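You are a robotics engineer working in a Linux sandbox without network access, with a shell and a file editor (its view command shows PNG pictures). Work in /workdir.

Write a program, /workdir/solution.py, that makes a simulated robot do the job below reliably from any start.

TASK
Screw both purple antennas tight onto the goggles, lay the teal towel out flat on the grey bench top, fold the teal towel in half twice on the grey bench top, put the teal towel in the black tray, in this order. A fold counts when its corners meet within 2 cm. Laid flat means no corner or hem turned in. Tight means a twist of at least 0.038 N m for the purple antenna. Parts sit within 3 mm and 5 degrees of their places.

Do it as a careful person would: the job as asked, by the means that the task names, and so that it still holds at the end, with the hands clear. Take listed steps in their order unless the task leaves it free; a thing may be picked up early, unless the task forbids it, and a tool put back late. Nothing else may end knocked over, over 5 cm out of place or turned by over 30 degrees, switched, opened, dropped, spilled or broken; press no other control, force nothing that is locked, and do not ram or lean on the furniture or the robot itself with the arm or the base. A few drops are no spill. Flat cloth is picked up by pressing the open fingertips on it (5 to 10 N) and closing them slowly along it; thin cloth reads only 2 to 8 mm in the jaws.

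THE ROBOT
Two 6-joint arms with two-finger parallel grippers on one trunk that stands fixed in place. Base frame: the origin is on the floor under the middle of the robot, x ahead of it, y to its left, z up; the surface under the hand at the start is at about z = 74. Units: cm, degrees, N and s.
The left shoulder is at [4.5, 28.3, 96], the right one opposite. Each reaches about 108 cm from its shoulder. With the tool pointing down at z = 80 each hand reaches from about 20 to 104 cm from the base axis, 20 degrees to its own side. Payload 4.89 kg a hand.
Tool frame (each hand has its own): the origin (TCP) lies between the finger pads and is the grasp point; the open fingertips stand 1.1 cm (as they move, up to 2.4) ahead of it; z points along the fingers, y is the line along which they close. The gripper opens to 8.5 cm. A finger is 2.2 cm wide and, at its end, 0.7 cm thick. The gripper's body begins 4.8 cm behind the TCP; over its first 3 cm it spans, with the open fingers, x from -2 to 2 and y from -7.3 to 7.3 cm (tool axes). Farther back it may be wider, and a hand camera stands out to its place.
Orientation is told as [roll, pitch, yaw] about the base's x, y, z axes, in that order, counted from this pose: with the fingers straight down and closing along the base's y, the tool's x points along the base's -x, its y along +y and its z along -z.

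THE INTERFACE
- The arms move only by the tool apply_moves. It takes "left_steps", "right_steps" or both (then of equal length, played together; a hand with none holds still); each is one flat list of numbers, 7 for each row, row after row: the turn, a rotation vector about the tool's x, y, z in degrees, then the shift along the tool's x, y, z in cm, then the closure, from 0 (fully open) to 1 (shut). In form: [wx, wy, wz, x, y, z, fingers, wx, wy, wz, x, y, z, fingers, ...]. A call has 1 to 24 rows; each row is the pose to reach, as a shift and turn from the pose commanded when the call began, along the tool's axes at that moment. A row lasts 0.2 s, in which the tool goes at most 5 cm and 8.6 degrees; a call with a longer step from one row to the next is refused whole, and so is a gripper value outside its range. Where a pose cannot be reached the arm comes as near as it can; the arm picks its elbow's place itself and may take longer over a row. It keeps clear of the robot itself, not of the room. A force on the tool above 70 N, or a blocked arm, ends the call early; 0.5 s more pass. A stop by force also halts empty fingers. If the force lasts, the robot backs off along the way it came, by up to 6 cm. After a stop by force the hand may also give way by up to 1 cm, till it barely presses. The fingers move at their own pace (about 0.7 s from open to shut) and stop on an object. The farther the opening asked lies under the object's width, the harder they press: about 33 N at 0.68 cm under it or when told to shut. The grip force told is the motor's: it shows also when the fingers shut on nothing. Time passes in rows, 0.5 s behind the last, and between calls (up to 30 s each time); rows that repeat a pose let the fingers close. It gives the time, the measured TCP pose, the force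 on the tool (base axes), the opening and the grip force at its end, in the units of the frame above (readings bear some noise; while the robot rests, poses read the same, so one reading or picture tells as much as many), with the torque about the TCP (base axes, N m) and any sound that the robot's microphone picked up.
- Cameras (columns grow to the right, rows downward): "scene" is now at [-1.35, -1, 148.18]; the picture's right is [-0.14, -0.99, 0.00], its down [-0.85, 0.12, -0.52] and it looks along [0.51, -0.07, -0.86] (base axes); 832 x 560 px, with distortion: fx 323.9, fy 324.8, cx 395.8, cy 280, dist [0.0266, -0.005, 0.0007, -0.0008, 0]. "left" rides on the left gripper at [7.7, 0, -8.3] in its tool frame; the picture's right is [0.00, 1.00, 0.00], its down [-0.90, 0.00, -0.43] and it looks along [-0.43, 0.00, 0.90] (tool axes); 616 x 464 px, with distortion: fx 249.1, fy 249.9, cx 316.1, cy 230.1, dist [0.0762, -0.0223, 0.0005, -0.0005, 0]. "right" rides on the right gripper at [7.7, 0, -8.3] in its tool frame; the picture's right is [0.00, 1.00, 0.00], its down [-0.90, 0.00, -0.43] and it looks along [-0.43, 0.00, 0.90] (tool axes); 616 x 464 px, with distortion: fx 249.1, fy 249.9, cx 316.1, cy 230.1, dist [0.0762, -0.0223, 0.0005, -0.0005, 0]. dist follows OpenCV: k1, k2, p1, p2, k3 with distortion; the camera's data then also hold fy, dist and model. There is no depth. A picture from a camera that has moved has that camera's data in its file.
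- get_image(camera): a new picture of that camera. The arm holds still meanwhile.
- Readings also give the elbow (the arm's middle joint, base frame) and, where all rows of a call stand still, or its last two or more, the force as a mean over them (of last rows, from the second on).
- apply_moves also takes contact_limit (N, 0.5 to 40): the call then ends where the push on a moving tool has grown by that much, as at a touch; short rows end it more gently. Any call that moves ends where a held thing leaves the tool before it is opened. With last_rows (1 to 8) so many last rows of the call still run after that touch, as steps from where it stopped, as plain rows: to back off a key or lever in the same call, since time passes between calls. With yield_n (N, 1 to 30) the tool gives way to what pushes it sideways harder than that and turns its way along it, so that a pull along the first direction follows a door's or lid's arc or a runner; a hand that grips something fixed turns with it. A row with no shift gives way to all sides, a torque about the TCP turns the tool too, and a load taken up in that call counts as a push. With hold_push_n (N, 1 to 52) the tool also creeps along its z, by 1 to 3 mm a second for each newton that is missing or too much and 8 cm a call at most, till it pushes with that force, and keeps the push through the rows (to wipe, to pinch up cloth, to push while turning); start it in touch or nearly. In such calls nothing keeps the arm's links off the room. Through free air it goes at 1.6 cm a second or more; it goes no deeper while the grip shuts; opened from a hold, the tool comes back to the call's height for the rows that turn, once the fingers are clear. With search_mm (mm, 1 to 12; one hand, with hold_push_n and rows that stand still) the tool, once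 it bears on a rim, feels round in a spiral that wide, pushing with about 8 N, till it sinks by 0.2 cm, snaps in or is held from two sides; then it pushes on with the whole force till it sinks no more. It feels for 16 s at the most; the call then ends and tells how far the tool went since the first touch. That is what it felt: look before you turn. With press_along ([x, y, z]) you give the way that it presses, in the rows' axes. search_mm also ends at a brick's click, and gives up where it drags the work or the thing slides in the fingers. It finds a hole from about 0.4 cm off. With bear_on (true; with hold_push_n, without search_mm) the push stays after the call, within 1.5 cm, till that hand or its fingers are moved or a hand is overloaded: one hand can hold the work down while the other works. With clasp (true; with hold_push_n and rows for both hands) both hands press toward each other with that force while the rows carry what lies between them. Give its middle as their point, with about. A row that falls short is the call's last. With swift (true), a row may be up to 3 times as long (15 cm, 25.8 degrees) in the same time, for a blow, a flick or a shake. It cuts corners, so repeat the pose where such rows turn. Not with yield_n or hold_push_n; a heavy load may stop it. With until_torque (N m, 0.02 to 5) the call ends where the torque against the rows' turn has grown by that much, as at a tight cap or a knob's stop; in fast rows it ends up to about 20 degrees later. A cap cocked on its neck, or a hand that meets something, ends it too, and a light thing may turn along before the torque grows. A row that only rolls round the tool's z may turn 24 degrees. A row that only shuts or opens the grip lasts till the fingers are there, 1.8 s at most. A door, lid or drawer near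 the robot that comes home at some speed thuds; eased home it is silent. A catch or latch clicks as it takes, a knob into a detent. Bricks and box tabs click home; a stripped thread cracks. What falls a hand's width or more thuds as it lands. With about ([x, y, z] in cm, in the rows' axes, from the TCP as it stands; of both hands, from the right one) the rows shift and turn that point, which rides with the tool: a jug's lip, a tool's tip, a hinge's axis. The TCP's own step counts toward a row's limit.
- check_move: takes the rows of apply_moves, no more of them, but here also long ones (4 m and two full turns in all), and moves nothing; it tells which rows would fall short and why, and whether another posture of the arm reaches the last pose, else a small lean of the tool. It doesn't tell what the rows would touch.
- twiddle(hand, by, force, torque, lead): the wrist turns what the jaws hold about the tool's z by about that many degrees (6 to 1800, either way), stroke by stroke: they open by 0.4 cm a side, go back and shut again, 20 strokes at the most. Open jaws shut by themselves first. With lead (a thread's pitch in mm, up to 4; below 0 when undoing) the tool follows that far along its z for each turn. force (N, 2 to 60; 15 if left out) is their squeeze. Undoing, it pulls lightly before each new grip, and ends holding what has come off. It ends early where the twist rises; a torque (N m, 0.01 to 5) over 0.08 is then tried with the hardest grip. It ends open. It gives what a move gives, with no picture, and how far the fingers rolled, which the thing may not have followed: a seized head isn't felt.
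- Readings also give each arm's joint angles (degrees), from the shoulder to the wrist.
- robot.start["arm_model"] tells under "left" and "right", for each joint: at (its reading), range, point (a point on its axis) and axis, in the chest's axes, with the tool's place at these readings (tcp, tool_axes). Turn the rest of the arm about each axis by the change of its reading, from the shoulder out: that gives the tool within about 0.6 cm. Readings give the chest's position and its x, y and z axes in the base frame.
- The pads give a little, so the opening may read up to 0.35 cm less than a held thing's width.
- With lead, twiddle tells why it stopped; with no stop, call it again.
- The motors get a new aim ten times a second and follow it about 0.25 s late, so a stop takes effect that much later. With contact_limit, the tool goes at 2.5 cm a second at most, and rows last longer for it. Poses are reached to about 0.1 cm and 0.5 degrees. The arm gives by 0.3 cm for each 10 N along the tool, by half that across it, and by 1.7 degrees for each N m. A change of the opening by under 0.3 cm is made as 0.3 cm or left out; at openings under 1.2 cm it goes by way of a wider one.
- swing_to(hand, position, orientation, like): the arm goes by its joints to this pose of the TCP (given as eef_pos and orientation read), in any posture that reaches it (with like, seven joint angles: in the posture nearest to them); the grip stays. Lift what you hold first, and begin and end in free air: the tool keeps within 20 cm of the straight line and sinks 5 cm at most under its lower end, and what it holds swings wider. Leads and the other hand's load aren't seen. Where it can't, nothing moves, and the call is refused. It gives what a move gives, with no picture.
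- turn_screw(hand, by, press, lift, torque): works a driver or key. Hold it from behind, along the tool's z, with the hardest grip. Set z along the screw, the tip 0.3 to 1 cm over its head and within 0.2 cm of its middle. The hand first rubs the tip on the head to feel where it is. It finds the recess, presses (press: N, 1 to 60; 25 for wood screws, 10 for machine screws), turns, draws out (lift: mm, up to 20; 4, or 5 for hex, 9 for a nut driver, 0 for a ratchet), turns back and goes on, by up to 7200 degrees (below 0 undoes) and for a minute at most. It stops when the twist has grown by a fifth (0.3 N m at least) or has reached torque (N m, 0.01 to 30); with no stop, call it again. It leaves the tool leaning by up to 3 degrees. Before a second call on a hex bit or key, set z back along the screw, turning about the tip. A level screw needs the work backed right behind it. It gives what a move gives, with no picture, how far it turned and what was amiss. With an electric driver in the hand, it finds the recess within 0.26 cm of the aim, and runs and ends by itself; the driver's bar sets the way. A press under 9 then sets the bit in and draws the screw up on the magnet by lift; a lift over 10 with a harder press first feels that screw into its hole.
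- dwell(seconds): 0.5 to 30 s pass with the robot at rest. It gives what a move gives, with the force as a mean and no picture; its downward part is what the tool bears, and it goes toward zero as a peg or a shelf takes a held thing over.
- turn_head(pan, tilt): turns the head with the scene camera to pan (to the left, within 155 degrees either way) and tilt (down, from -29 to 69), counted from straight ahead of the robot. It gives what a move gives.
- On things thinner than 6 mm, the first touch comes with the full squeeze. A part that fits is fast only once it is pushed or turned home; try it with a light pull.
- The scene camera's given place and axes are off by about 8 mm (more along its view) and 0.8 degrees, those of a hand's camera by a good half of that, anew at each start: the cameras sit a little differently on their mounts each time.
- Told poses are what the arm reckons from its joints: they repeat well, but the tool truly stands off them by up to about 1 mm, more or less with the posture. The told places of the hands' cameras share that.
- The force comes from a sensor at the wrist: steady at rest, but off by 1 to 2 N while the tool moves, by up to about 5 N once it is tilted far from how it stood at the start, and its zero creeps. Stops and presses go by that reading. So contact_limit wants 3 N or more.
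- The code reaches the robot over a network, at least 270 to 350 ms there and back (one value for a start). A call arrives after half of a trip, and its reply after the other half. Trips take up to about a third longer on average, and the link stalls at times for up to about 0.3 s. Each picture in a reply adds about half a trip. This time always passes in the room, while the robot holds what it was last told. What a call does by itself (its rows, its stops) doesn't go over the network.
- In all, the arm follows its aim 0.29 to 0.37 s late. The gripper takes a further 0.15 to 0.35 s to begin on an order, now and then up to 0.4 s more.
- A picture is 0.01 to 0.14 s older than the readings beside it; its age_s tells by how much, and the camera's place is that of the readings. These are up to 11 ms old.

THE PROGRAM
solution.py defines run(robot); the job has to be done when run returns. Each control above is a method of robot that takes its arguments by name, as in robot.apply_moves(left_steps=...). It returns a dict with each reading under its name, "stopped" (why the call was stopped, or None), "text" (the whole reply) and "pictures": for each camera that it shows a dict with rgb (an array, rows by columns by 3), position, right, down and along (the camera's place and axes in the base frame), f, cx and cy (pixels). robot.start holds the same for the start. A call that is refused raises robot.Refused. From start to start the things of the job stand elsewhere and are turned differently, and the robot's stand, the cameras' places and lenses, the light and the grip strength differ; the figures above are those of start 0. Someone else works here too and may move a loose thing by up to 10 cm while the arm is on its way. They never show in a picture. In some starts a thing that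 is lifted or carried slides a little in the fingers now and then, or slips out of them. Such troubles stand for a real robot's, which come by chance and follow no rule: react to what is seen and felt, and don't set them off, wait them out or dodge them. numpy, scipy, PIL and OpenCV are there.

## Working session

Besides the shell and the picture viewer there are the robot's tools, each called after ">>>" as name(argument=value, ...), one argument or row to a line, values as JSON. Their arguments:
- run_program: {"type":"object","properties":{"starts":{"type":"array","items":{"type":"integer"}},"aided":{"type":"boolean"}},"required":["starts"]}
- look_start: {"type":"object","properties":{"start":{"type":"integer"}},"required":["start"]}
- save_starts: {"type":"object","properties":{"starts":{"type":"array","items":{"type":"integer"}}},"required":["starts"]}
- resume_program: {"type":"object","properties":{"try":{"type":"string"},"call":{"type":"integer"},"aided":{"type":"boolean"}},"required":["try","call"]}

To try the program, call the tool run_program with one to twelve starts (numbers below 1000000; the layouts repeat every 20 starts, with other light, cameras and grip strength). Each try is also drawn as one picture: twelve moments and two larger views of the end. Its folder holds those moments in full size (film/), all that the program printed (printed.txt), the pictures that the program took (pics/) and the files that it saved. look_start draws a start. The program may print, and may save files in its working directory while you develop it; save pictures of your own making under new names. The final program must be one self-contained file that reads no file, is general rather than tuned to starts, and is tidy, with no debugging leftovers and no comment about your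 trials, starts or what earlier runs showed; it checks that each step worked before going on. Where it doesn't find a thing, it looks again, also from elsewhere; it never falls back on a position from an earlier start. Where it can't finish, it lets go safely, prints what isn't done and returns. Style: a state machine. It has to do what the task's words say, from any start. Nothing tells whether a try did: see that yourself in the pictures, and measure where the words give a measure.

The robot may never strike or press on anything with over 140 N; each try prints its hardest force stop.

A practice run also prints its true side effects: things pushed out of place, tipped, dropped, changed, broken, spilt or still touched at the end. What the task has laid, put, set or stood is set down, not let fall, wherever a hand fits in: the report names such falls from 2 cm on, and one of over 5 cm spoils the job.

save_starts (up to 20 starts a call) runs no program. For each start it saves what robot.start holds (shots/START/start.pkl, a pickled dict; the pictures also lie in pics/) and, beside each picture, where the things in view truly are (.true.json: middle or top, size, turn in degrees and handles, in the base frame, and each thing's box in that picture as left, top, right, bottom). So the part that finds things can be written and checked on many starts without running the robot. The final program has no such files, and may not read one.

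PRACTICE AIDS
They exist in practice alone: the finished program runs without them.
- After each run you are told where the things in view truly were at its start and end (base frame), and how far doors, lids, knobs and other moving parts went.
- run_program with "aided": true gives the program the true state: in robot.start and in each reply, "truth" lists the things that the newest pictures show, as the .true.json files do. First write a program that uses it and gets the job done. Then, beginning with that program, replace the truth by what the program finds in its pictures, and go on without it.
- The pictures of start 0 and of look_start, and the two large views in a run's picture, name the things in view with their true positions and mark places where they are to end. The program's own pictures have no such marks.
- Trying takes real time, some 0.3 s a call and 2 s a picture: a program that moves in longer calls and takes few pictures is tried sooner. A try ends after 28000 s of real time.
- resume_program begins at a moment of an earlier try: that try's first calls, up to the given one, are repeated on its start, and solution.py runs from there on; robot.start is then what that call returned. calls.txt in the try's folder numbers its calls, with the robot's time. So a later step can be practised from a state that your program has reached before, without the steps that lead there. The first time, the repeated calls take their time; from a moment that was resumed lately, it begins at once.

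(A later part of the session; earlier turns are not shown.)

```bash
cd /workdir; cat src/a_head.py src/h_main.py src/c_arms.py
```

```text
"""Screw two antennas onto video goggles, then spread, fold and stow a towel.

Lengths are in cm, angles in degrees, forces in N; places are in the base frame.
"""
import itertools

import cv2
import numpy as np
from scipy import ndimage, optimize, spatial
from scipy.spatial.transform import Rotation

LEFT, RIGHT = "left", "right"
HANDS = (LEFT, RIGHT)
SIDE = {LEFT: 1.0, RIGHT: -1.0}
UP = np.array([0.0, 0.0, 1.0])
FINGERS_DOWN = np.diag([-1.0, 1.0, -1.0])

# The gripper.
JAW_MAX = 8.5
PAD_HALF_WIDTH = 1.1
TIP_OPEN, TIP_SHUT = 1.1, 2.4
CLEAR_ROWS = 268  # Above this row of a hand's picture the fingers hide nothing.

# The arm: from the TCP to the wrist, the wrist's two offsets, and the two long links nearly stretched.
HAND_LENGTH, WRIST_BACK, WRIST_OFFSET, ARM_SPAN = 24.2, 10.0, 13.4, 80.0
ARM_NEAR = 30.5  # Low over the bench the wrist comes no nearer to the arm's root.

# The things of the job.
BENCH_ABOUT = 74.0
TOWEL_LONG, TOWEL_SHORT, CLOTH = 43.8, 29.4, 0.3
TRAY_LONG, TRAY_SHORT, TRAY_HEIGHT, TRAY_FLOOR = 28.5, 21.5, 3.5, 0.4
GOGGLES_LONG, GOGGLES_SHORT, GOGGLES_TOP = 17.2, 11.9, 4.2
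STUD_GAP, STUD_FORWARD, STUD_TOP = 11.0, 3.4, 5.2
CAP_WIDTH, CAP_TO_NUT, CAP_OVER_FOOT, ANTENNA_LENGTH = 1.66, 2.85, 3.6, 4.6
LYING_SLOPE, SEATED_FOOT, THREAD_LEAD_MM, TIGHT_TWIST = 3.0, 4.6, 0.7, 0.055


class Setback(Exception):
    """A step did not work; the state machine decides how to go on."""


# ---------------------------------------------------------------- geometry

def wrap(angle, period=360.0):
    return (angle + period / 2) % period - period / 2


def norm(v):
    return float(np.linalg.norm(v))


def unit(v):
    return np.asarray(v, float) / max(norm(v), 1e-9)


def azimuth(v):
    return float(np.degrees(np.arctan2(v[1], v[0])))


def heading(angle):
    return np.array([np.cos(np.radians(angle)), np.sin(np.radians(angle))])


def at(xy, z):
    return np.array([xy[0], xy[1], z], float)


def raised(places, z):
    return np.concatenate([places, np.full(np.shape(places)[:-1] + (1,), z)], axis=-1)


def turn(axis, angle):
    return Rotation.from_rotvec(unit(axis) * angle, degrees=True).as_matrix()


def attitude(yaw=0.0, tilt=0.0, toward=0.0):
    """Tool axes: turned by yaw, the fingers tilted from straight down toward an azimuth."""
    return turn(at(heading(toward - 90.0), 0.0), tilt) @ turn(UP, yaw) @ FINGERS_DOWN


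def split_attitude(axes):
    """The yaw and the tilt (a level rotation vector) that make up these tool axes."""
    axis = np.cross(UP, -axes[:, 2])
    tilt = unit(axis) * np.degrees(np.arctan2(norm(axis), -axes[2, 2]))
    level = Rotation.from_rotvec(-tilt, degrees=True).as_matrix() @ axes @ FINGERS_DOWN
    return azimuth(level[:, 0]), tilt


def tip_length(opening):
    """How far the fingertips stand ahead of the TCP."""
    return TIP_SHUT - (TIP_SHUT - TIP_OPEN) * (opening / JAW_MAX) ** 2.2



# ---------------------------------------------------------------- the job

STEPS = ("screw the antennas on", "lay the towel flat", "fold the towel twice", "put the towel in the tray")


class Job:
    """The state machine. Each state is a method that returns the next state, the last one None."""

    MOST_STATES, MOST_SETBACKS = 90, 14

    def __init__(self, robot):
        self.robot, self.arms = robot, Arms(robot)
        self.site = Site(self.arms)
        self.antennas, self.cloth = None, TowelWork(self.arms, self.site)
        self.undone = list(STEPS)
        self.antenna = self.place = self.stud = self.towel = None
        self.setbacks = self.misses = self.lays = self.folds = 0

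    def run(self):
        state = self.prepare
        for _ in range(self.MOST_STATES):
            log("STATE", state.__name__, "t %.0f" % self.arms.reading["t"])  # dev
            try:
                state = state()
            except (Setback, self.robot.Refused) as trouble:
                log("SETBACK", trouble, brief(self.arms, LEFT), brief(self.arms, RIGHT), ants(self.arms), tw(self.arms)); self.arms.view("scene")  # dev
                print("setback:", str(trouble)[:70])
                self.setbacks += 1
                state = self.recover if self.setbacks <= self.MOST_SETBACKS else None
            if state is None:
                break
        self.finish()

    def working_on_towel(self):
        return STEPS[0] not in self.undone

    # Setting out, recovering and ending.

    def prepare(self):
        arms, site = self.arms, self.site
        for hand in HANDS:
            if not arms.calibrate(hand):
                arms.mount.pop(hand)
        arms.move(self.cloth.park(LEFT))
        site.survey()
        site.feel_top(site.free_spot())
        self.antennas = AntennaWork(arms, site)
        return self.choose_antenna

    def let_go(self):
        self.arms.rest(hands=HANDS)
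        (self.antennas if self.antennas and not self.working_on_towel() else self.cloth).let_go()

    def recover(self):
        self.let_go()
        if self.antennas is None:
            return self.prepare
        if self.undone == [STEPS[3]]:
            self.arms.move(self.cloth.park(LEFT))
            return self.check_tray
        return self.inspect if self.working_on_towel() else self.survey

    def finish(self):
        try:
            self.let_go()
            self.arms.move({**self.cloth.park(LEFT), **self.cloth.park(RIGHT)})
        except (Setback, self.robot.Refused) as trouble:
            print("the hands could not be parked:", trouble)
        print("not done: " + ", ".join(self.undone) if self.undone else "the job is done")

    # The antennas.

    def survey(self):
        self.site.survey()
        return self.choose_antenna

    def choose_antenna(self):
        site, goggles = self.site, self.site.goggles
        if self.stud is not None:
            self.stud = min(goggles.studs, key=lambda stud: norm(stud - self.stud))
            if not any(stud is self.stud for stud in goggles.bare):
                return self.take_seated
            self.stud = None
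        if not goggles.bare:
            self.undone, self.misses = list(STEPS[1:]), 0
            self.place = site.teal.mean(axis=0) if len(site.teal) else self.cloth.lane()
            return self.inspect
        self.antennas.spot = site.free_spot()
        self.place = min(site.caps, key=lambda cap: norm(cap - self.antennas.spot), default=goggles.middle)
        return self.examine

    def examine(self):
        site, work = self.site, self.antennas
        self.antenna = work.examine(self.place, self.misses)
        if self.antenna is None:
            self.misses += 1
            self.place = site.search("a loose antenna", lambda view: min(
                find_caps(view, site.z, site.goggles), key=lambda cap: norm(cap - self.place), default=None), self.place, 26.0)
            return self.survey if self.misses % 3 == 0 else self.examine
        if self.antenna.slope > 65.0:
            return self.seat
        return self.stand if work.ready_to_stand(self.antenna) else self.fetch

    def fetch(self):
        self.antennas.fetch(self.antenna, self.setbacks)
        self.place = self.antennas.spot
        return self.examine

    def stand(self):
        self.antennas.stand(self.antenna)
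        self.place = self.antennas.spot
        return self.examine

    def seat(self):
        work = self.antennas
        foot = work.take_upright(self.antenna)
        rims = work.seen_in_hand(self.arms.view(RIGHT))
        self.stud = work.locate_stud(rims)
        work.seat(self.stud, foot, rims)
        return self.tighten

    def take_seated(self):
        self.antennas.take_upright(self.antennas.locate_seated(self.stud))
        return self.tighten

    def tighten(self):
        self.antennas.screw()
        self.stud = None
        return self.survey

    # The towel.

    def inspect(self):
        """See how far the towel has come; whatever is not as it should be is spread anew."""
        self.towel = towel = self.cloth.look(self.place)
        self.undone = list(STEPS[1:])
        if towel is None:
            return self.retrieve
        self.place = towel.middle
        seen(towel, self.folds)  # dev
        if self.folds == 2 and towel.lies_quartered():
            self.undone = list(STEPS[3:])
            return self.stow
        if self.folds >= 1 and towel.lies_halved():
            self.undone = list(STEPS[2:])
            return self.fold_again
        self.folds = 0
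        if towel.lies_flat():
            self.undone = list(STEPS[2:])
            return self.fold_once
        return self.spread

    def retrieve(self):
        self.folds = self.lays = self.misses = 0
        self.cloth.retrieve(self.place)
        self.place = self.cloth.lane() - (0.0, 12.0)
        return self.inspect

    def spread(self):
        """Lay the towel by a long hem if one shows, else open it by a tip; after a miss try the next best way."""
        cloth = self.cloth
        hem = self.towel.hem_to_lay_by(trust_folds=self.lays == 0) if self.lays < 3 else None
        ways = ([hem] if hem else []) + cloth.free_corners(self.towel)[:2]
        if self.misses >= len(ways):
            return self.retrieve
        way = ways[self.misses]
        self.place, self.lays, self.misses = cloth.lane(), self.lays + 1 if way is hem else 0, self.misses + 1
        if way is hem:
            cloth.lay_flat(*hem)
        else:
            cloth.open_heap(way)
        self.misses = 0
        return self.inspect

    def fold_once(self):
        self.lays = 0
        self.place = self.cloth.fold_once(self.towel)
        self.folds = 1
        return self.inspect

    def fold_again(self):
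        self.place = self.cloth.fold_again(self.towel) + (TOWEL_SHORT / 4, -TOWEL_LONG / 4)
        self.folds = 2
        return self.inspect

    def stow(self):
        self.cloth.stow(self.towel)
        return self.check_tray

    def check_tray(self):
        site = self.site
        site.find_tray_again()
        towel = Towel.seen(self.arms.view(RIGHT), site.z + 1.5)
        if towel is None or norm(towel.middle - site.tray) > TRAY_LONG:
            return self.inspect
        seen(towel, "tray"); log("TRAY", (towel.middle - site.tray).round(1), site.in_tray(towel.ring))  # dev
        if site.in_tray(towel.ring) and towel.lies_quartered(leeway=0.8):
            self.undone = []
            return None
        self.undone, self.place = list(STEPS[1:]), towel.middle
        return self.retrieve


def run(robot):
    Job(robot).run()


# ---------------------------------------------------------------- the arms

class Pose:
    """A place and attitude of a TCP, with the jaws' opening."""

    def __init__(self, position, axes, opening):
        self.position, self.axes, self.opening = np.array(position, float), axes, float(opening)

    def but(self, position=None, axes=None, opening=None, shift=(0, 0, 0)):
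        return Pose((self.position if position is None else np.array(position, float)) + shift,
                    self.axes if axes is None else axes, self.opening if opening is None else opening)


class Arms:
    """Moves the two hands between poses of the base frame and takes their pictures."""

    def __init__(self, robot):
        self.robot = robot
        self.reading = robot.dwell(seconds=0.5)
        self.aim = {hand: self.measured(hand) for hand in HANDS}
        self.mount = {}
        self.root = {hand: np.array([6.0, 42.0 * SIDE[hand], 0.0]) + self.reading["chest position"] for hand in HANDS}

    def measured(self, hand, opening=None):
        axes = Rotation.from_euler("xyz", self.reading[hand + "_orientation"], degrees=True).as_matrix()
        return Pose(self.reading[hand + "_eef_pos"], axes @ FINGERS_DOWN,
                    min(self.width(hand), JAW_MAX) if opening is None else opening)

    def width(self, hand):
        return self.reading[hand + "_gripper_width"]

    def holds(self, hand):
        return self.aim[hand].opening < 0.1 and self.width(hand) > 0.1

    def force(self, hand):
        return np.array(self.reading[hand + "_ft_force"], float)

    def yaw(self, hand):
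        return split_attitude(self.aim[hand].axes)[0]

    def facing(self, hand, position):
        """The yaw at which the wrist stands in the middle of its range."""
        out = position[:2] - self.root[hand][:2]
        return azimuth(out) + SIDE[hand] * np.degrees(np.arcsin(min(1.0, WRIST_OFFSET / norm(out))))

    def wrist_turn(self, hand, position, yaw):
        return wrap(yaw - self.facing(hand, position))

    def easier_yaw(self, hand, place, yaw, later_place=None, later_turn=0.0):
        """The yaw or its opposite, whichever leaves the wrist more room here and after a later turn."""
        swing = 0.0 if later_place is None else wrap(self.facing(hand, later_place) - self.facing(hand, place))

        def strain(choice):
            now = self.wrist_turn(hand, place, choice)
            return max(abs(now), abs(now + later_turn - swing))

        return min((yaw, yaw + 180.0), key=strain)

    def reaches(self, hand, position, axes=FINGERS_DOWN):
        wrist = position - HAND_LENGTH * axes[:, 2]
        across = at(heading(self.facing(hand, wrist) + 90.0), 0.0)
        wrist = wrist + WRIST_BACK * unit(np.cross(across, axes[:, 2])) + SIDE[hand] * WRIST_OFFSET * across
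        return norm(wrist - self.root[hand]) < ARM_SPAN

    def cramped(self, hand, position, axes=FINGERS_DOWN):
        """By how much the wrist would stand too near the arm's root."""
        out = position - HAND_LENGTH * axes[:, 2] - self.root[hand]
        return ARM_NEAR - 0.4 * max(out[2] - 7.0, 0.0) - norm(out[:2])

    def upright(self, hand, position, yaw, opening):
        """A pose with the fingers down, or leaning as little as the arm's reach demands."""
        position = np.array(position, float)
        cramped = self.cramped(hand, position)
        if cramped > 0:
            tilt = np.degrees(np.arcsin(min(cramped / HAND_LENGTH, 0.8)))
            return Pose(position, attitude(yaw, tilt, azimuth(self.root[hand] - position)), opening)
        for tilt in range(0, 65, 5):
            axes = attitude(yaw, tilt, self.facing(hand, position))
            if self.reaches(hand, position, axes):
                return Pose(position, axes, opening)
        raise Setback("a place is out of reach")

    def paths(self, goals, step, least=1):
        """Rows that lead the hands through their poses in step, the wrists staying within their range."""
        goals = {hand: goal if isinstance(goal, list) else [goal] for hand, goal in goals.items()}
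        rows, last = {hand: [] for hand in goals}, dict(self.aim)
        for k in range(max(map(len, goals.values()))):
            legs, count = {}, least
            for hand, poses in goals.items():
                goal = poses[min(k, len(poses) - 1)]
                start, end = self.coordinates(hand, last[hand]), self.coordinates(hand, goal)
                legs[hand], last[hand] = (start, end - start), goal
                shift, rotation = norm((end - start)[:3]), norm((end - start)[3:6])
                only_rolls = len(goals) == 1 and norm((end - start)[:5]) < 1e-6
                count = max(count, int(np.ceil(max(shift / step, rotation / (22.0 if only_rolls else 7.6)))))
            for hand, (start, change) in legs.items():
                for q in start + change * np.arange(1, count + 1)[:, None] / count:
                    lean = Rotation.from_rotvec([q[3], q[4], 0], degrees=True).as_matrix()
                    rows[hand].append(Pose(q[:3], lean @ attitude(q[5]), q[6] if least > 1 else last[hand].opening))
        return rows

    def coordinates(self, hand, pose):
        yaw, tilt = split_attitude(pose.axes)
        yaw = self.facing(hand, pose.position) + self.wrist_turn(hand, pose.position, yaw)
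        return np.concatenate([pose.position, tilt[:2], [yaw, pose.opening]])

    def numbers(self, hand, rows):
        base, flat = self.aim[hand], []
        for row in rows:
            flat += [*Rotation.from_matrix(base.axes.T @ row.axes).as_rotvec(degrees=True),
                     *(base.axes.T @ (row.position - base.position)), np.clip(1 - row.opening / JAW_MAX, 0, 1)]
        return [float(value) for value in flat]

    def note(self, reply, hands=()):
        """Take in a reply; the named hands are aimed anew at where they stand."""
        self.reading = reply
        for hand in hands:
            self.aim[hand] = self.measured(hand, self.aim[hand].opening)
        return reply

    def rest(self, seconds=0.5, hands=()):
        self.note(self.robot.dwell(seconds=seconds), hands)

    def miss(self, hand, pose):
        """How far the hand stands from a pose: cm, degrees."""
        now = self.measured(hand)
        return np.array([norm(now.position - pose.position),
                         np.degrees(Rotation.from_matrix(now.axes.T @ pose.axes).magnitude())])

    def play(self, rows, **options):
        """Play the hands' rows together; returns why they ended early, or None."""
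        length = len(next(iter(rows.values())))
        size = int(np.ceil(length / np.ceil(length / 24)))
        for first in range(0, length, size):
            part = {hand: poses[first:first + size] for hand, poses in rows.items()}
            steps = {hand + "_steps": self.numbers(hand, poses) for hand, poses in part.items()}
            self.reading = reply = self.robot.apply_moves(**steps, **options)
            self.aim.update({hand: poses[-1] for hand, poses in part.items()})
            stopped = reply["stopped"]
            if stopped or "hold_push_n" in options:
                self.note(reply, part)
            elif any(np.any(self.miss(hand, self.aim[hand]) > (1.2, 4.0)) for hand in part):
                self.note(reply, part)
                stopped = "the arm fell short"
            if stopped:
                log("STOP", stopped[:140], reply["text"][:0 if "left the tool" in stopped else 900].replace("\n", " | "))  # dev
                return stopped
        return None

    def move(self, goals, step=4.5):
        """Move through free air; goals maps each hand to a pose or a list of poses."""
        stopped = self.play(self.paths(goals, step))
        if stopped:
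            raise Setback("a move was stopped: " + stopped)

    def touch(self, hand, depth, step=0.2):
        """Sink by this much at most; returns whether the hand met something."""
        return bool(self.play(self.paths({hand: self.aim[hand].but(shift=-depth * UP)}, step), contact_limit=3.0))

    def jaws(self, openings, rows=1, **options):
        goals = {hand: self.aim[hand].but(opening=width) for hand, width in openings.items()}
        return self.play(self.paths(goals, 1.0, least=rows), **options)

    def view(self, camera):
        return View(self.robot.get_image(camera=camera)["pictures"][camera], self.mount.get(camera))

    def calibrate(self, hand):
        """Learn how the camera sits on the open hand; returns whether the pads showed well enough."""
        self.mount.pop(hand, None)
        self.rest()
        pose = self.measured(hand)
        self.mount[hand], agreement = fit_mount(self.view(hand), pose.position, pose.axes, self.width(hand))
        log("mount", hand, self.mount[hand].round(2), agreement)  # dev
        return agreement > 0.35
```

>>> run_program(
  starts=[100,101,102,103,104,105,106,107,108,109,110,111],
  aided=true,
)

```text
start 100: the program ran to its end; ended at 649 s after 303 calls; force stops 0; side effects: none; picture: runs/068_start100/film.png
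truly, at the start (base frame, cm): video goggles middle [31.5, -10.3, 76.6], turned 123.0 degrees; purple antenna middle [56.8, -22.8, 74.8], turned 45.0 degrees; purple antenna middle [51.7, -28.4, 74.8], turned 152.0 degrees; teal towel middle [47.5, 4.2, 76.1], its own corners [[45.8, 6.1, 74.3], [38.9, -5.5, 74.7], [64.9, 5.4, 74.3], [40.1, 15.3, 75.2]], 32% lying open; grey bench top top [54.9, 26.0, 74.0], turned -90.0 degrees; black tray top [38.9, -41.8, 74.4], turned -90.0 degrees; antenna holder middle [48.9, -19.0, 74.9], turned -90.0 degrees; black tray middle [38.9, -41.8, 75.7], turned -90.0 degrees
truly, at the end (base frame, cm): video goggles middle [30.6, -10.1, 76.6], turned 113.0 degrees; purple antenna middle [35.8, -13.8, 80.7], turned 81.0 degrees; purple antenna middle [31.5, -3.7, 80.7], turned 93.0 degrees; teal towel middle [40.3, -39.5, 75.9], its own corners [[30.8, -47.6, 75.6], [31.0, -45.9, 78.3], [30.3, -47.0, 74.7], [30.1, -46.7, 75.3]], 24% lying open; grey bench top top [54.9, 26.0, 74.0], turned -90.0 degrees; black tray top [37.8, -40.6, 74.4], turned -94.0 degrees; antenna holder middle [48.9, -19.0, 74.9], turned -90.0 degrees; black tray middle [37.8, -40.6, 75.7], turned -94.0 degrees
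the job is done

start 101: the program ran to its end; ended at 686 s after 312 calls; force stops 0; side effects: none; picture: runs/068_start101/film.png
truly, at the start (base frame, cm): video goggles middle [41.7, -35.2, 76.6], turned 88.0 degrees; purple antenna middle [50.4, -43.4, 74.8], turned 168.0 degrees; purple antenna middle [33.3, -27.5, 74.8], turned -95.0 degrees; teal towel middle [51.1, -10.5, 76.5], its own corners [[49.5, -8.0, 74.3], [43.7, -19.6, 74.9], [57.8, -6.9, 74.3], [43.0, 0.7, 74.3]], 24% lying open; grey bench top top [59.9, 11.0, 74.0], turned -90.0 degrees; black tray top [43.9, -56.8, 74.4], turned -90.0 degrees; black tray middle [43.9, -56.8, 75.7], turned -90.0 degrees; antenna holder middle [53.9, -34.0, 74.9], turned -90.0 degrees
truly, at the end (base frame, cm): video goggles middle [41.7, -35.4, 76.6], turned 89.0 degrees; purple antenna middle [45.0, -40.9, 80.7], turned 75.0 degrees; purple antenna middle [45.1, -29.9, 80.7], turned 87.0 degrees; teal towel middle [45.0, -55.8, 75.9], its own corners [[35.8, -62.9, 74.7], [34.8, -61.9, 74.8], [33.4, -61.9, 75.2], [34.4, -61.4, 76.9]], 25% lying open; grey bench top top [59.9, 11.0, 74.0], turned -90.0 degrees; black tray top [43.9, -56.8, 74.4], turned -90.0 degrees; antenna holder middle [53.9, -34.0, 74.9], turned -90.0 degrees; black tray middle [43.9, -56.8, 75.7], turned -90.0 degrees; folded orange t-shirt middle [44.3, 73.2, 77.1], turned -89.0 degrees; folded orange t-shirt middle [45.2, 73.7, 75.0], turned -91.0 degrees
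the job is done

start 102: the program ran to its end; ended at 667 s after 311 calls; force stops 0; side effects: none; picture: runs/068_start102/film.png
truly, at the start (base frame, cm): video goggles middle [49.7, -9.7, 76.6], turned -178.0 degrees; purple antenna middle [64.6, -17.9, 74.8], turned 125.0 degrees; purple antenna middle [64.9, -11.2, 75.5], turned -130.0 degrees; teal towel middle [53.7, 11.9, 76.6], its own corners [[51.4, 15.5, 74.3], [46.9, 2.2, 74.9], [61.7, 16.2, 74.9], [45.5, 23.1, 74.3]], 24% lying open; grey bench top top [69.9, 31.0, 74.0], turned -90.0 degrees; black tray top [53.9, -36.8, 74.4], turned -90.0 degrees; antenna holder middle [62.3, -10.2, 74.9], turned -90.0 degrees; black tray middle [53.9, -36.8, 75.7], turned -90.0 degrees
truly, at the end (base frame, cm): video goggles middle [49.4, -9.2, 76.6], turned 176.0 degrees; purple antenna middle [55.0, -6.2, 80.7], turned 52.0 degrees; purple antenna middle [44.1, -5.5, 80.7], turned 91.0 degrees; teal towel middle [54.3, -35.8, 76.0], its own corners [[44.0, -41.7, 77.3], [42.7, -41.0, 76.8], [43.5, -41.8, 75.8], [43.9, -41.2, 74.7]], 23% lying open; grey bench top top [69.9, 31.0, 74.0], turned -90.0 degrees; black tray top [53.9, -36.8, 74.4], turned -90.0 degrees; black tray middle [53.9, -36.8, 75.7], turned -90.0 degrees; antenna holder middle [62.4, -10.2, 74.9], turned -90.0 degrees
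the job is done

start 103: the program ran to its end; ended at 752 s after 347 calls; force stops 0; side effects: none; picture: runs/068_start103/film.png
truly, at the start (base frame, cm): video goggles middle [45.1, -24.2, 76.6], turned 64.0 degrees; purple antenna middle [64.5, -30.9, 74.8], turned -63.0 degrees; purple antenna middle [68.3, -25.8, 74.8], turned 150.0 degrees; teal towel middle [61.2, -1.1, 76.6], its own corners [[60.4, 1.2, 74.3], [52.7, -9.6, 74.7], [68.4, -9.6, 74.8], [55.0, 10.9, 76.0]], 23% lying open; grey bench top top [64.9, 16.0, 74.0], turned -90.0 degrees; black tray top [48.9, -51.8, 74.4], turned -90.0 degrees; antenna holder middle [58.9, -29.0, 74.9], turned -90.0 degrees; black tray middle [48.9, -51.8, 75.7], turned -90.0 degrees
truly, at the end (base frame, cm): video goggles middle [45.3, -23.7, 76.6], turned 58.0 degrees; purple antenna middle [51.1, -20.8, 80.7], turned -24.0 degrees; purple antenna middle [45.2, -30.1, 80.7], turned 84.0 degrees; teal towel middle [50.2, -50.9, 76.0], its own corners [[40.7, -58.3, 74.7], [39.9, -57.6, 75.6], [39.6, -57.8, 77.2], [40.5, -57.8, 77.8]], 25% lying open; grey bench top top [64.9, 16.0, 74.0], turned -90.0 degrees; black tray top [48.9, -51.8, 74.4], turned -90.0 degrees; black tray middle [48.9, -51.8, 75.7], turned -90.0 degrees; antenna holder middle [58.9, -29.0, 74.9], turned -90.0 degrees; folded orange t-shirt middle [49.3, 78.2, 77.1], turned -89.0 degrees; folded orange t-shirt middle [50.2, 78.7, 75.0], turned -91.0 degrees
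setback: the antenna is not in the fingers
the job is done

start 104: the program ran to its end; ended at 1209 s after 549 calls; force stops 1, the hardest at 70 N; side effects: none; picture: runs/068_start104/film.png
truly, at the start (base frame, cm): video goggles middle [49.9, -23.1, 76.6], turned -72.0 degrees; purple antenna middle [71.1, -24.3, 74.8], turned -41.0 degrees; purple antenna middle [69.8, -29.9, 74.8], turned -108.0 degrees; teal towel middle [56.0, -4.2, 76.3], its own corners [[54.9, -2.5, 74.3], [50.1, -14.2, 74.3], [65.8, 0.5, 74.3], [46.8, 5.4, 74.3]], 26% lying open; grey bench top top [69.9, 16.0, 74.0], turned -90.0 degrees; black tray top [53.9, -51.8, 74.4], turned -90.0 degrees; antenna holder middle [63.9, -29.0, 74.9], turned -90.0 degrees; black tray middle [53.9, -51.8, 75.7], turned -90.0 degrees
truly, at the end (base frame, cm): video goggles middle [49.7, -23.8, 76.6], turned -78.0 degrees; purple antenna middle [45.3, -19.0, 80.7], turned 96.0 degrees; purple antenna middle [47.5, -29.8, 80.7], turned 46.0 degrees; teal towel middle [55.7, -51.2, 75.8], its own corners [[44.5, -56.9, 74.7], [44.3, -56.0, 75.4], [43.7, -55.8, 76.5], [45.4, -56.3, 77.2]], 25% lying open; grey bench top top [69.9, 16.0, 74.0], turned -90.0 degrees; black tray top [53.9, -51.8, 74.4], turned -90.0 degrees; black tray middle [53.9, -51.8, 75.7], turned -90.0 degrees; antenna holder middle [63.9, -29.0, 74.9], turned -90.0 degrees; folded orange t-shirt middle [54.4, 78.2, 77.1], turned -89.0 degrees; folded orange t-shirt middle [55.2, 78.7, 75.0], turned -91.0 degrees
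setback: the antenna is not in the fingers
setback: the fingers met something on their way down
the job is done

start 105: the program ran to its end; ended at 767 s after 363 calls; force stops 0; side effects: none; picture: runs/068_start105/film.png
truly, at the start (base frame, cm): video goggles middle [35.6, -13.6, 76.6], turned 94.0 degrees; purple antenna middle [55.2, -10.1, 74.8], turned 104.0 degrees; purple antenna middle [58.2, -19.3, 74.8], turned -164.0 degrees; teal towel middle [47.8, 11.7, 76.6], its own corners [[46.9, 13.9, 74.3], [39.9, 3.5, 74.6], [53.8, 2.7, 75.3], [40.9, 23.2, 74.3]], 24% lying open; grey bench top top [54.9, 26.0, 74.0], turned -90.0 degrees; black tray top [38.9, -41.8, 74.4], turned -90.0 degrees; antenna holder middle [48.9, -19.0, 74.9], turned -90.0 degrees; black tray middle [38.9, -41.8, 75.7], turned -90.0 degrees
truly, at the end (base frame, cm): video goggles middle [35.6, -13.4, 76.6], turned 92.0 degrees; purple antenna middle [38.7, -7.8, 80.7], turned 95.0 degrees; purple antenna middle [39.2, -18.8, 80.7], turned 87.0 degrees; teal towel middle [39.8, -41.1, 75.9], its own corners [[28.1, -46.0, 76.0], [29.5, -45.3, 77.1], [28.2, -46.5, 74.7], [28.0, -45.6, 75.1]], 23% lying open; grey bench top top [54.9, 26.0, 74.0], turned -90.0 degrees; black tray top [38.2, -41.5, 74.4], turned -92.0 degrees; antenna holder middle [48.9, -19.0, 74.9], turned -90.0 degrees; black tray middle [38.2, -41.5, 75.7], turned -92.0 degrees
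the job is done

start 106: the program ran to its end; ended at 647 s after 299 calls; force stops 0; side effects: none; picture: runs/068_start106/film.png
truly, at the start (base frame, cm): video goggles middle [35.1, -13.2, 76.6], turned -1.0 degrees; purple antenna middle [56.4, -17.9, 74.8], turned -121.0 degrees; purple antenna middle [54.5, -13.9, 74.8], turned -132.0 degrees; teal towel middle [47.1, 2.4, 76.3], its own corners [[46.2, 4.3, 74.3], [39.3, -5.7, 74.6], [57.4, -4.8, 77.1], [40.4, 15.1, 74.3]], 24% lying open; grey bench top top [54.9, 26.0, 74.0], turned -90.0 degrees; black tray top [38.9, -41.8, 74.4], turned -90.0 degrees; antenna holder middle [48.9, -19.0, 74.9], turned -90.0 degrees; black tray middle [38.9, -41.8, 75.7], turned -90.0 degrees
truly, at the end (base frame, cm): video goggles middle [35.2, -13.1, 76.6], turned -1.0 degrees; purple antenna middle [40.7, -16.5, 80.7], turned 11.0 degrees; purple antenna middle [29.7, -16.4, 80.7], turned 112.0 degrees; teal towel middle [39.5, -40.0, 75.8], its own corners [[28.8, -46.3, 76.3], [30.0, -46.1, 78.2], [28.9, -46.8, 75.1], [29.1, -46.4, 75.8]], 24% lying open; grey bench top top [54.9, 26.0, 74.0], turned -90.0 degrees; black tray top [38.5, -41.2, 74.4], turned -92.0 degrees; black tray middle [38.5, -41.2, 75.7], turned -92.0 degrees; antenna holder middle [48.9, -19.0, 74.9], turned -90.0 degrees
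setback: the antenna is not in the fingers
the job is done

start 107: the program ran to its end; ended at 930 s after 426 calls; force stops 0; side effects: none; picture: runs/068_start107/film.png
truly, at the start (base frame, cm): video goggles middle [40.3, -16.4, 76.6], turned -66.0 degrees; purple antenna middle [61.2, -15.4, 74.8], turned -148.0 degrees; purple antenna middle [63.6, -30.1, 74.8], turned 36.0 degrees; teal towel middle [56.4, -2.0, 76.4], its own corners [[54.9, 1.0, 74.3], [48.9, -10.9, 75.0], [63.9, -0.2, 74.3], [48.6, 9.6, 74.3]], 24% lying open; grey bench top top [64.9, 21.0, 74.0], turned -90.0 degrees; black tray top [48.9, -46.8, 74.4], turned -90.0 degrees; black tray middle [48.9, -46.8, 75.7], turned -90.0 degrees; antenna holder middle [58.9, -24.0, 74.9], turned -90.0 degrees
truly, at the end (base frame, cm): video goggles middle [40.7, -16.5, 76.6], turned -70.0 degrees; purple antenna middle [39.5, -22.9, 80.7], turned 75.0 degrees; purple antenna middle [35.6, -12.6, 80.7], turned 97.0 degrees; teal towel middle [49.8, -46.3, 75.9], its own corners [[37.7, -50.8, 75.3], [38.9, -51.0, 77.6], [39.8, -53.0, 74.7], [38.4, -50.7, 75.0]], 26% lying open; grey bench top top [64.9, 21.0, 74.0], turned -90.0 degrees; black tray top [48.9, -46.8, 74.4], turned -90.0 degrees; black tray middle [48.9, -46.8, 75.7], turned -90.0 degrees; antenna holder middle [58.9, -24.0, 74.9], turned -90.0 degrees; folded orange t-shirt middle [49.3, 83.2, 77.1], turned -89.0 degrees
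the job is done

start 108: the program ran to its end; ended at 1069 s after 513 calls; force stops 0; side effects: none; picture: runs/068_start108/film.png
truly, at the start (base frame, cm): video goggles middle [43.9, -14.5, 76.6], turned 91.0 degrees; purple antenna middle [68.0, -19.1, 74.8], turned -11.0 degrees; purple antenna middle [59.4, -23.6, 75.4], turned 4.0 degrees; teal towel middle [51.7, 3.7, 76.6], its own corners [[50.4, 6.2, 74.3], [44.9, -5.7, 74.4], [57.4, -6.0, 78.8], [44.0, 16.4, 74.3]], 24% lying open; grey bench top top [64.9, 26.0, 74.0], turned -90.0 degrees; black tray top [48.9, -41.8, 74.4], turned -90.0 degrees; antenna holder middle [60.7, -17.5, 74.9], turned -88.0 degrees; black tray middle [48.9, -41.8, 75.7], turned -90.0 degrees
truly, at the end (base frame, cm): video goggles middle [44.0, -14.4, 76.6], turned 89.0 degrees; purple antenna middle [47.3, -19.9, 80.7], turned 174.0 degrees; purple antenna middle [47.4, -8.9, 80.7], turned 180.0 degrees; teal towel middle [49.4, -40.7, 75.8], its own corners [[39.8, -47.7, 74.7], [39.2, -47.3, 74.7], [38.1, -46.6, 75.4], [39.3, -47.3, 77.0]], 25% lying open; grey bench top top [64.9, 26.0, 74.0], turned -90.0 degrees; black tray top [48.9, -41.8, 74.4], turned -90.0 degrees; black tray middle [48.9, -41.8, 75.7], turned -90.0 degrees; antenna holder middle [60.7, -17.5, 74.9], turned -87.0 degrees
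setback: the antenna has slid in the fingers
setback: a move was stopped: the arm fell short
setback: the antenna has slid in the fingers
setback: a move was stopped: the arm fell short
setback: a move was stopped: the arm fell short
setback: a move was stopped: the arm fell short
the job is done

start 109: the program ran to its end; ended at 701 s after 318 calls; force stops 1, the hardest at 70 N; side effects: none; picture: runs/068_start109/film.png
truly, at the start (base frame, cm): video goggles middle [41.3, -12.8, 76.6], turned 125.0 degrees; purple antenna middle [65.5, -11.7, 74.8], turned -101.0 degrees; purple antenna middle [65.2, -23.1, 74.8], turned -47.0 degrees; teal towel middle [59.8, 7.8, 76.5], its own corners [[59.6, 10.8, 74.3], [50.8, 0.2, 74.6], [67.2, 10.9, 75.0], [56.1, 22.1, 74.3]], 24% lying open; grey bench top top [64.9, 26.0, 74.0], turned -90.0 degrees; black tray top [48.9, -41.8, 74.4], turned -90.0 degrees; antenna holder middle [58.9, -19.0, 74.9], turned -90.0 degrees; black tray middle [48.9, -41.8, 75.7], turned -90.0 degrees
truly, at the end (base frame, cm): video goggles middle [41.0, -12.5, 76.6], turned 122.0 degrees; purple antenna middle [40.9, -6.0, 80.7], turned -98.0 degrees; purple antenna middle [46.8, -15.3, 80.7], turned 136.0 degrees; teal towel middle [49.6, -40.7, 76.1], its own corners [[39.5, -46.7, 79.2], [38.3, -46.1, 78.0], [39.2, -46.4, 76.6], [39.3, -46.4, 74.7]], 24% lying open; grey bench top top [64.9, 26.0, 74.0], turned -90.0 degrees; black tray top [48.9, -41.7, 74.4], turned -90.0 degrees; black tray middle [48.9, -41.7, 75.7], turned -90.0 degrees; antenna holder middle [58.9, -19.0, 74.9], turned -90.0 degrees
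setback: a move was stopped: stopped in row 11 (right hand): the held thing lef
the job is done

start 110: the program ran to its end; ended at 608 s after 295 calls; force stops 0; side effects: none; picture: runs/068_start110/film.png
truly, at the start (base frame, cm): video goggles middle [47.6, -18.3, 76.6], turned -73.0 degrees; purple antenna middle [70.6, -28.7, 74.8], turned 92.0 degrees; purple antenna middle [62.9, -32.0, 74.8], turned -2.0 degrees; teal towel middle [59.3, 8.0, 76.6], its own corners [[56.9, 11.2, 74.3], [52.6, -2.2, 74.7], [64.9, 13.5, 74.4], [52.4, 19.3, 74.3]], 25% lying open; grey bench top top [69.9, 21.0, 74.0], turned -90.0 degrees; black tray top [53.9, -46.8, 74.4], turned -90.0 degrees; antenna holder middle [63.9, -24.0, 74.9], turned -90.0 degrees; black tray middle [53.9, -46.8, 75.7], turned -90.0 degrees
truly, at the end (base frame, cm): video goggles middle [48.4, -18.5, 76.6], turned -79.0 degrees; purple antenna middle [44.1, -13.8, 80.7], turned 74.0 degrees; purple antenna middle [46.2, -24.6, 80.7], turned 72.0 degrees; teal towel middle [54.6, -45.2, 75.9], its own corners [[44.5, -51.7, 77.6], [43.9, -51.6, 76.5], [44.0, -51.5, 75.8], [44.2, -51.2, 74.7]], 24% lying open; grey bench top top [69.9, 21.0, 74.0], turned -90.0 degrees; black tray top [53.9, -46.8, 74.4], turned -90.0 degrees; black tray middle [53.9, -46.8, 75.7], turned -90.0 degrees; antenna holder middle [63.9, -24.0, 74.9], turned -90.0 degrees; folded orange t-shirt middle [54.3, 83.2, 77.1], turned -89.0 degrees
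the job is done

start 111: the program ran to its end; ended at 792 s after 377 calls; force stops 0; side effects: none; picture: runs/068_start111/film.png
truly, at the start (base frame, cm): video goggles middle [46.4, -28.5, 76.6], turned -39.0 degrees; purple antenna middle [67.4, -41.7, 74.8], turned 39.0 degrees; purple antenna middle [60.3, -33.2, 74.8], turned 178.0 degrees; teal towel middle [56.3, -2.4, 76.4], its own corners [[55.4, 1.5, 74.3], [49.9, -11.5, 74.5], [63.7, -10.6, 77.6], [49.2, 11.2, 74.3]], 25% lying open; grey bench top top [69.9, 11.0, 74.0], turned -90.0 degrees; black tray top [53.9, -56.8, 74.4], turned -90.0 degrees; antenna holder middle [63.9, -34.0, 74.9], turned -90.0 degrees; black tray middle [53.9, -56.8, 75.7], turned -90.0 degrees
truly, at the end (base frame, cm): video goggles middle [46.2, -28.4, 76.6], turned -39.0 degrees; purple antenna middle [39.8, -27.6, 80.7], turned 174.0 degrees; purple antenna middle [48.4, -34.5, 80.7], turned 74.0 degrees; teal towel middle [55.8, -56.5, 76.1], its own corners [[43.9, -60.8, 77.6], [46.1, -61.2, 78.8], [44.4, -61.4, 75.7], [44.0, -60.7, 77.0]], 23% lying open; grey bench top top [69.9, 11.0, 74.0], turned -90.0 degrees; black tray middle [53.9, -56.8, 75.7], turned -90.0 degrees; antenna holder middle [63.9, -34.0, 74.9], turned -90.0 degrees; folded orange t-shirt middle [54.3, 73.2, 77.1], turned -89.0 degrees; folded orange t-shirt middle [55.2, 73.7, 75.0], turned -91.0 degrees
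setback: the antenna has slid in the fingers
the job is done
```

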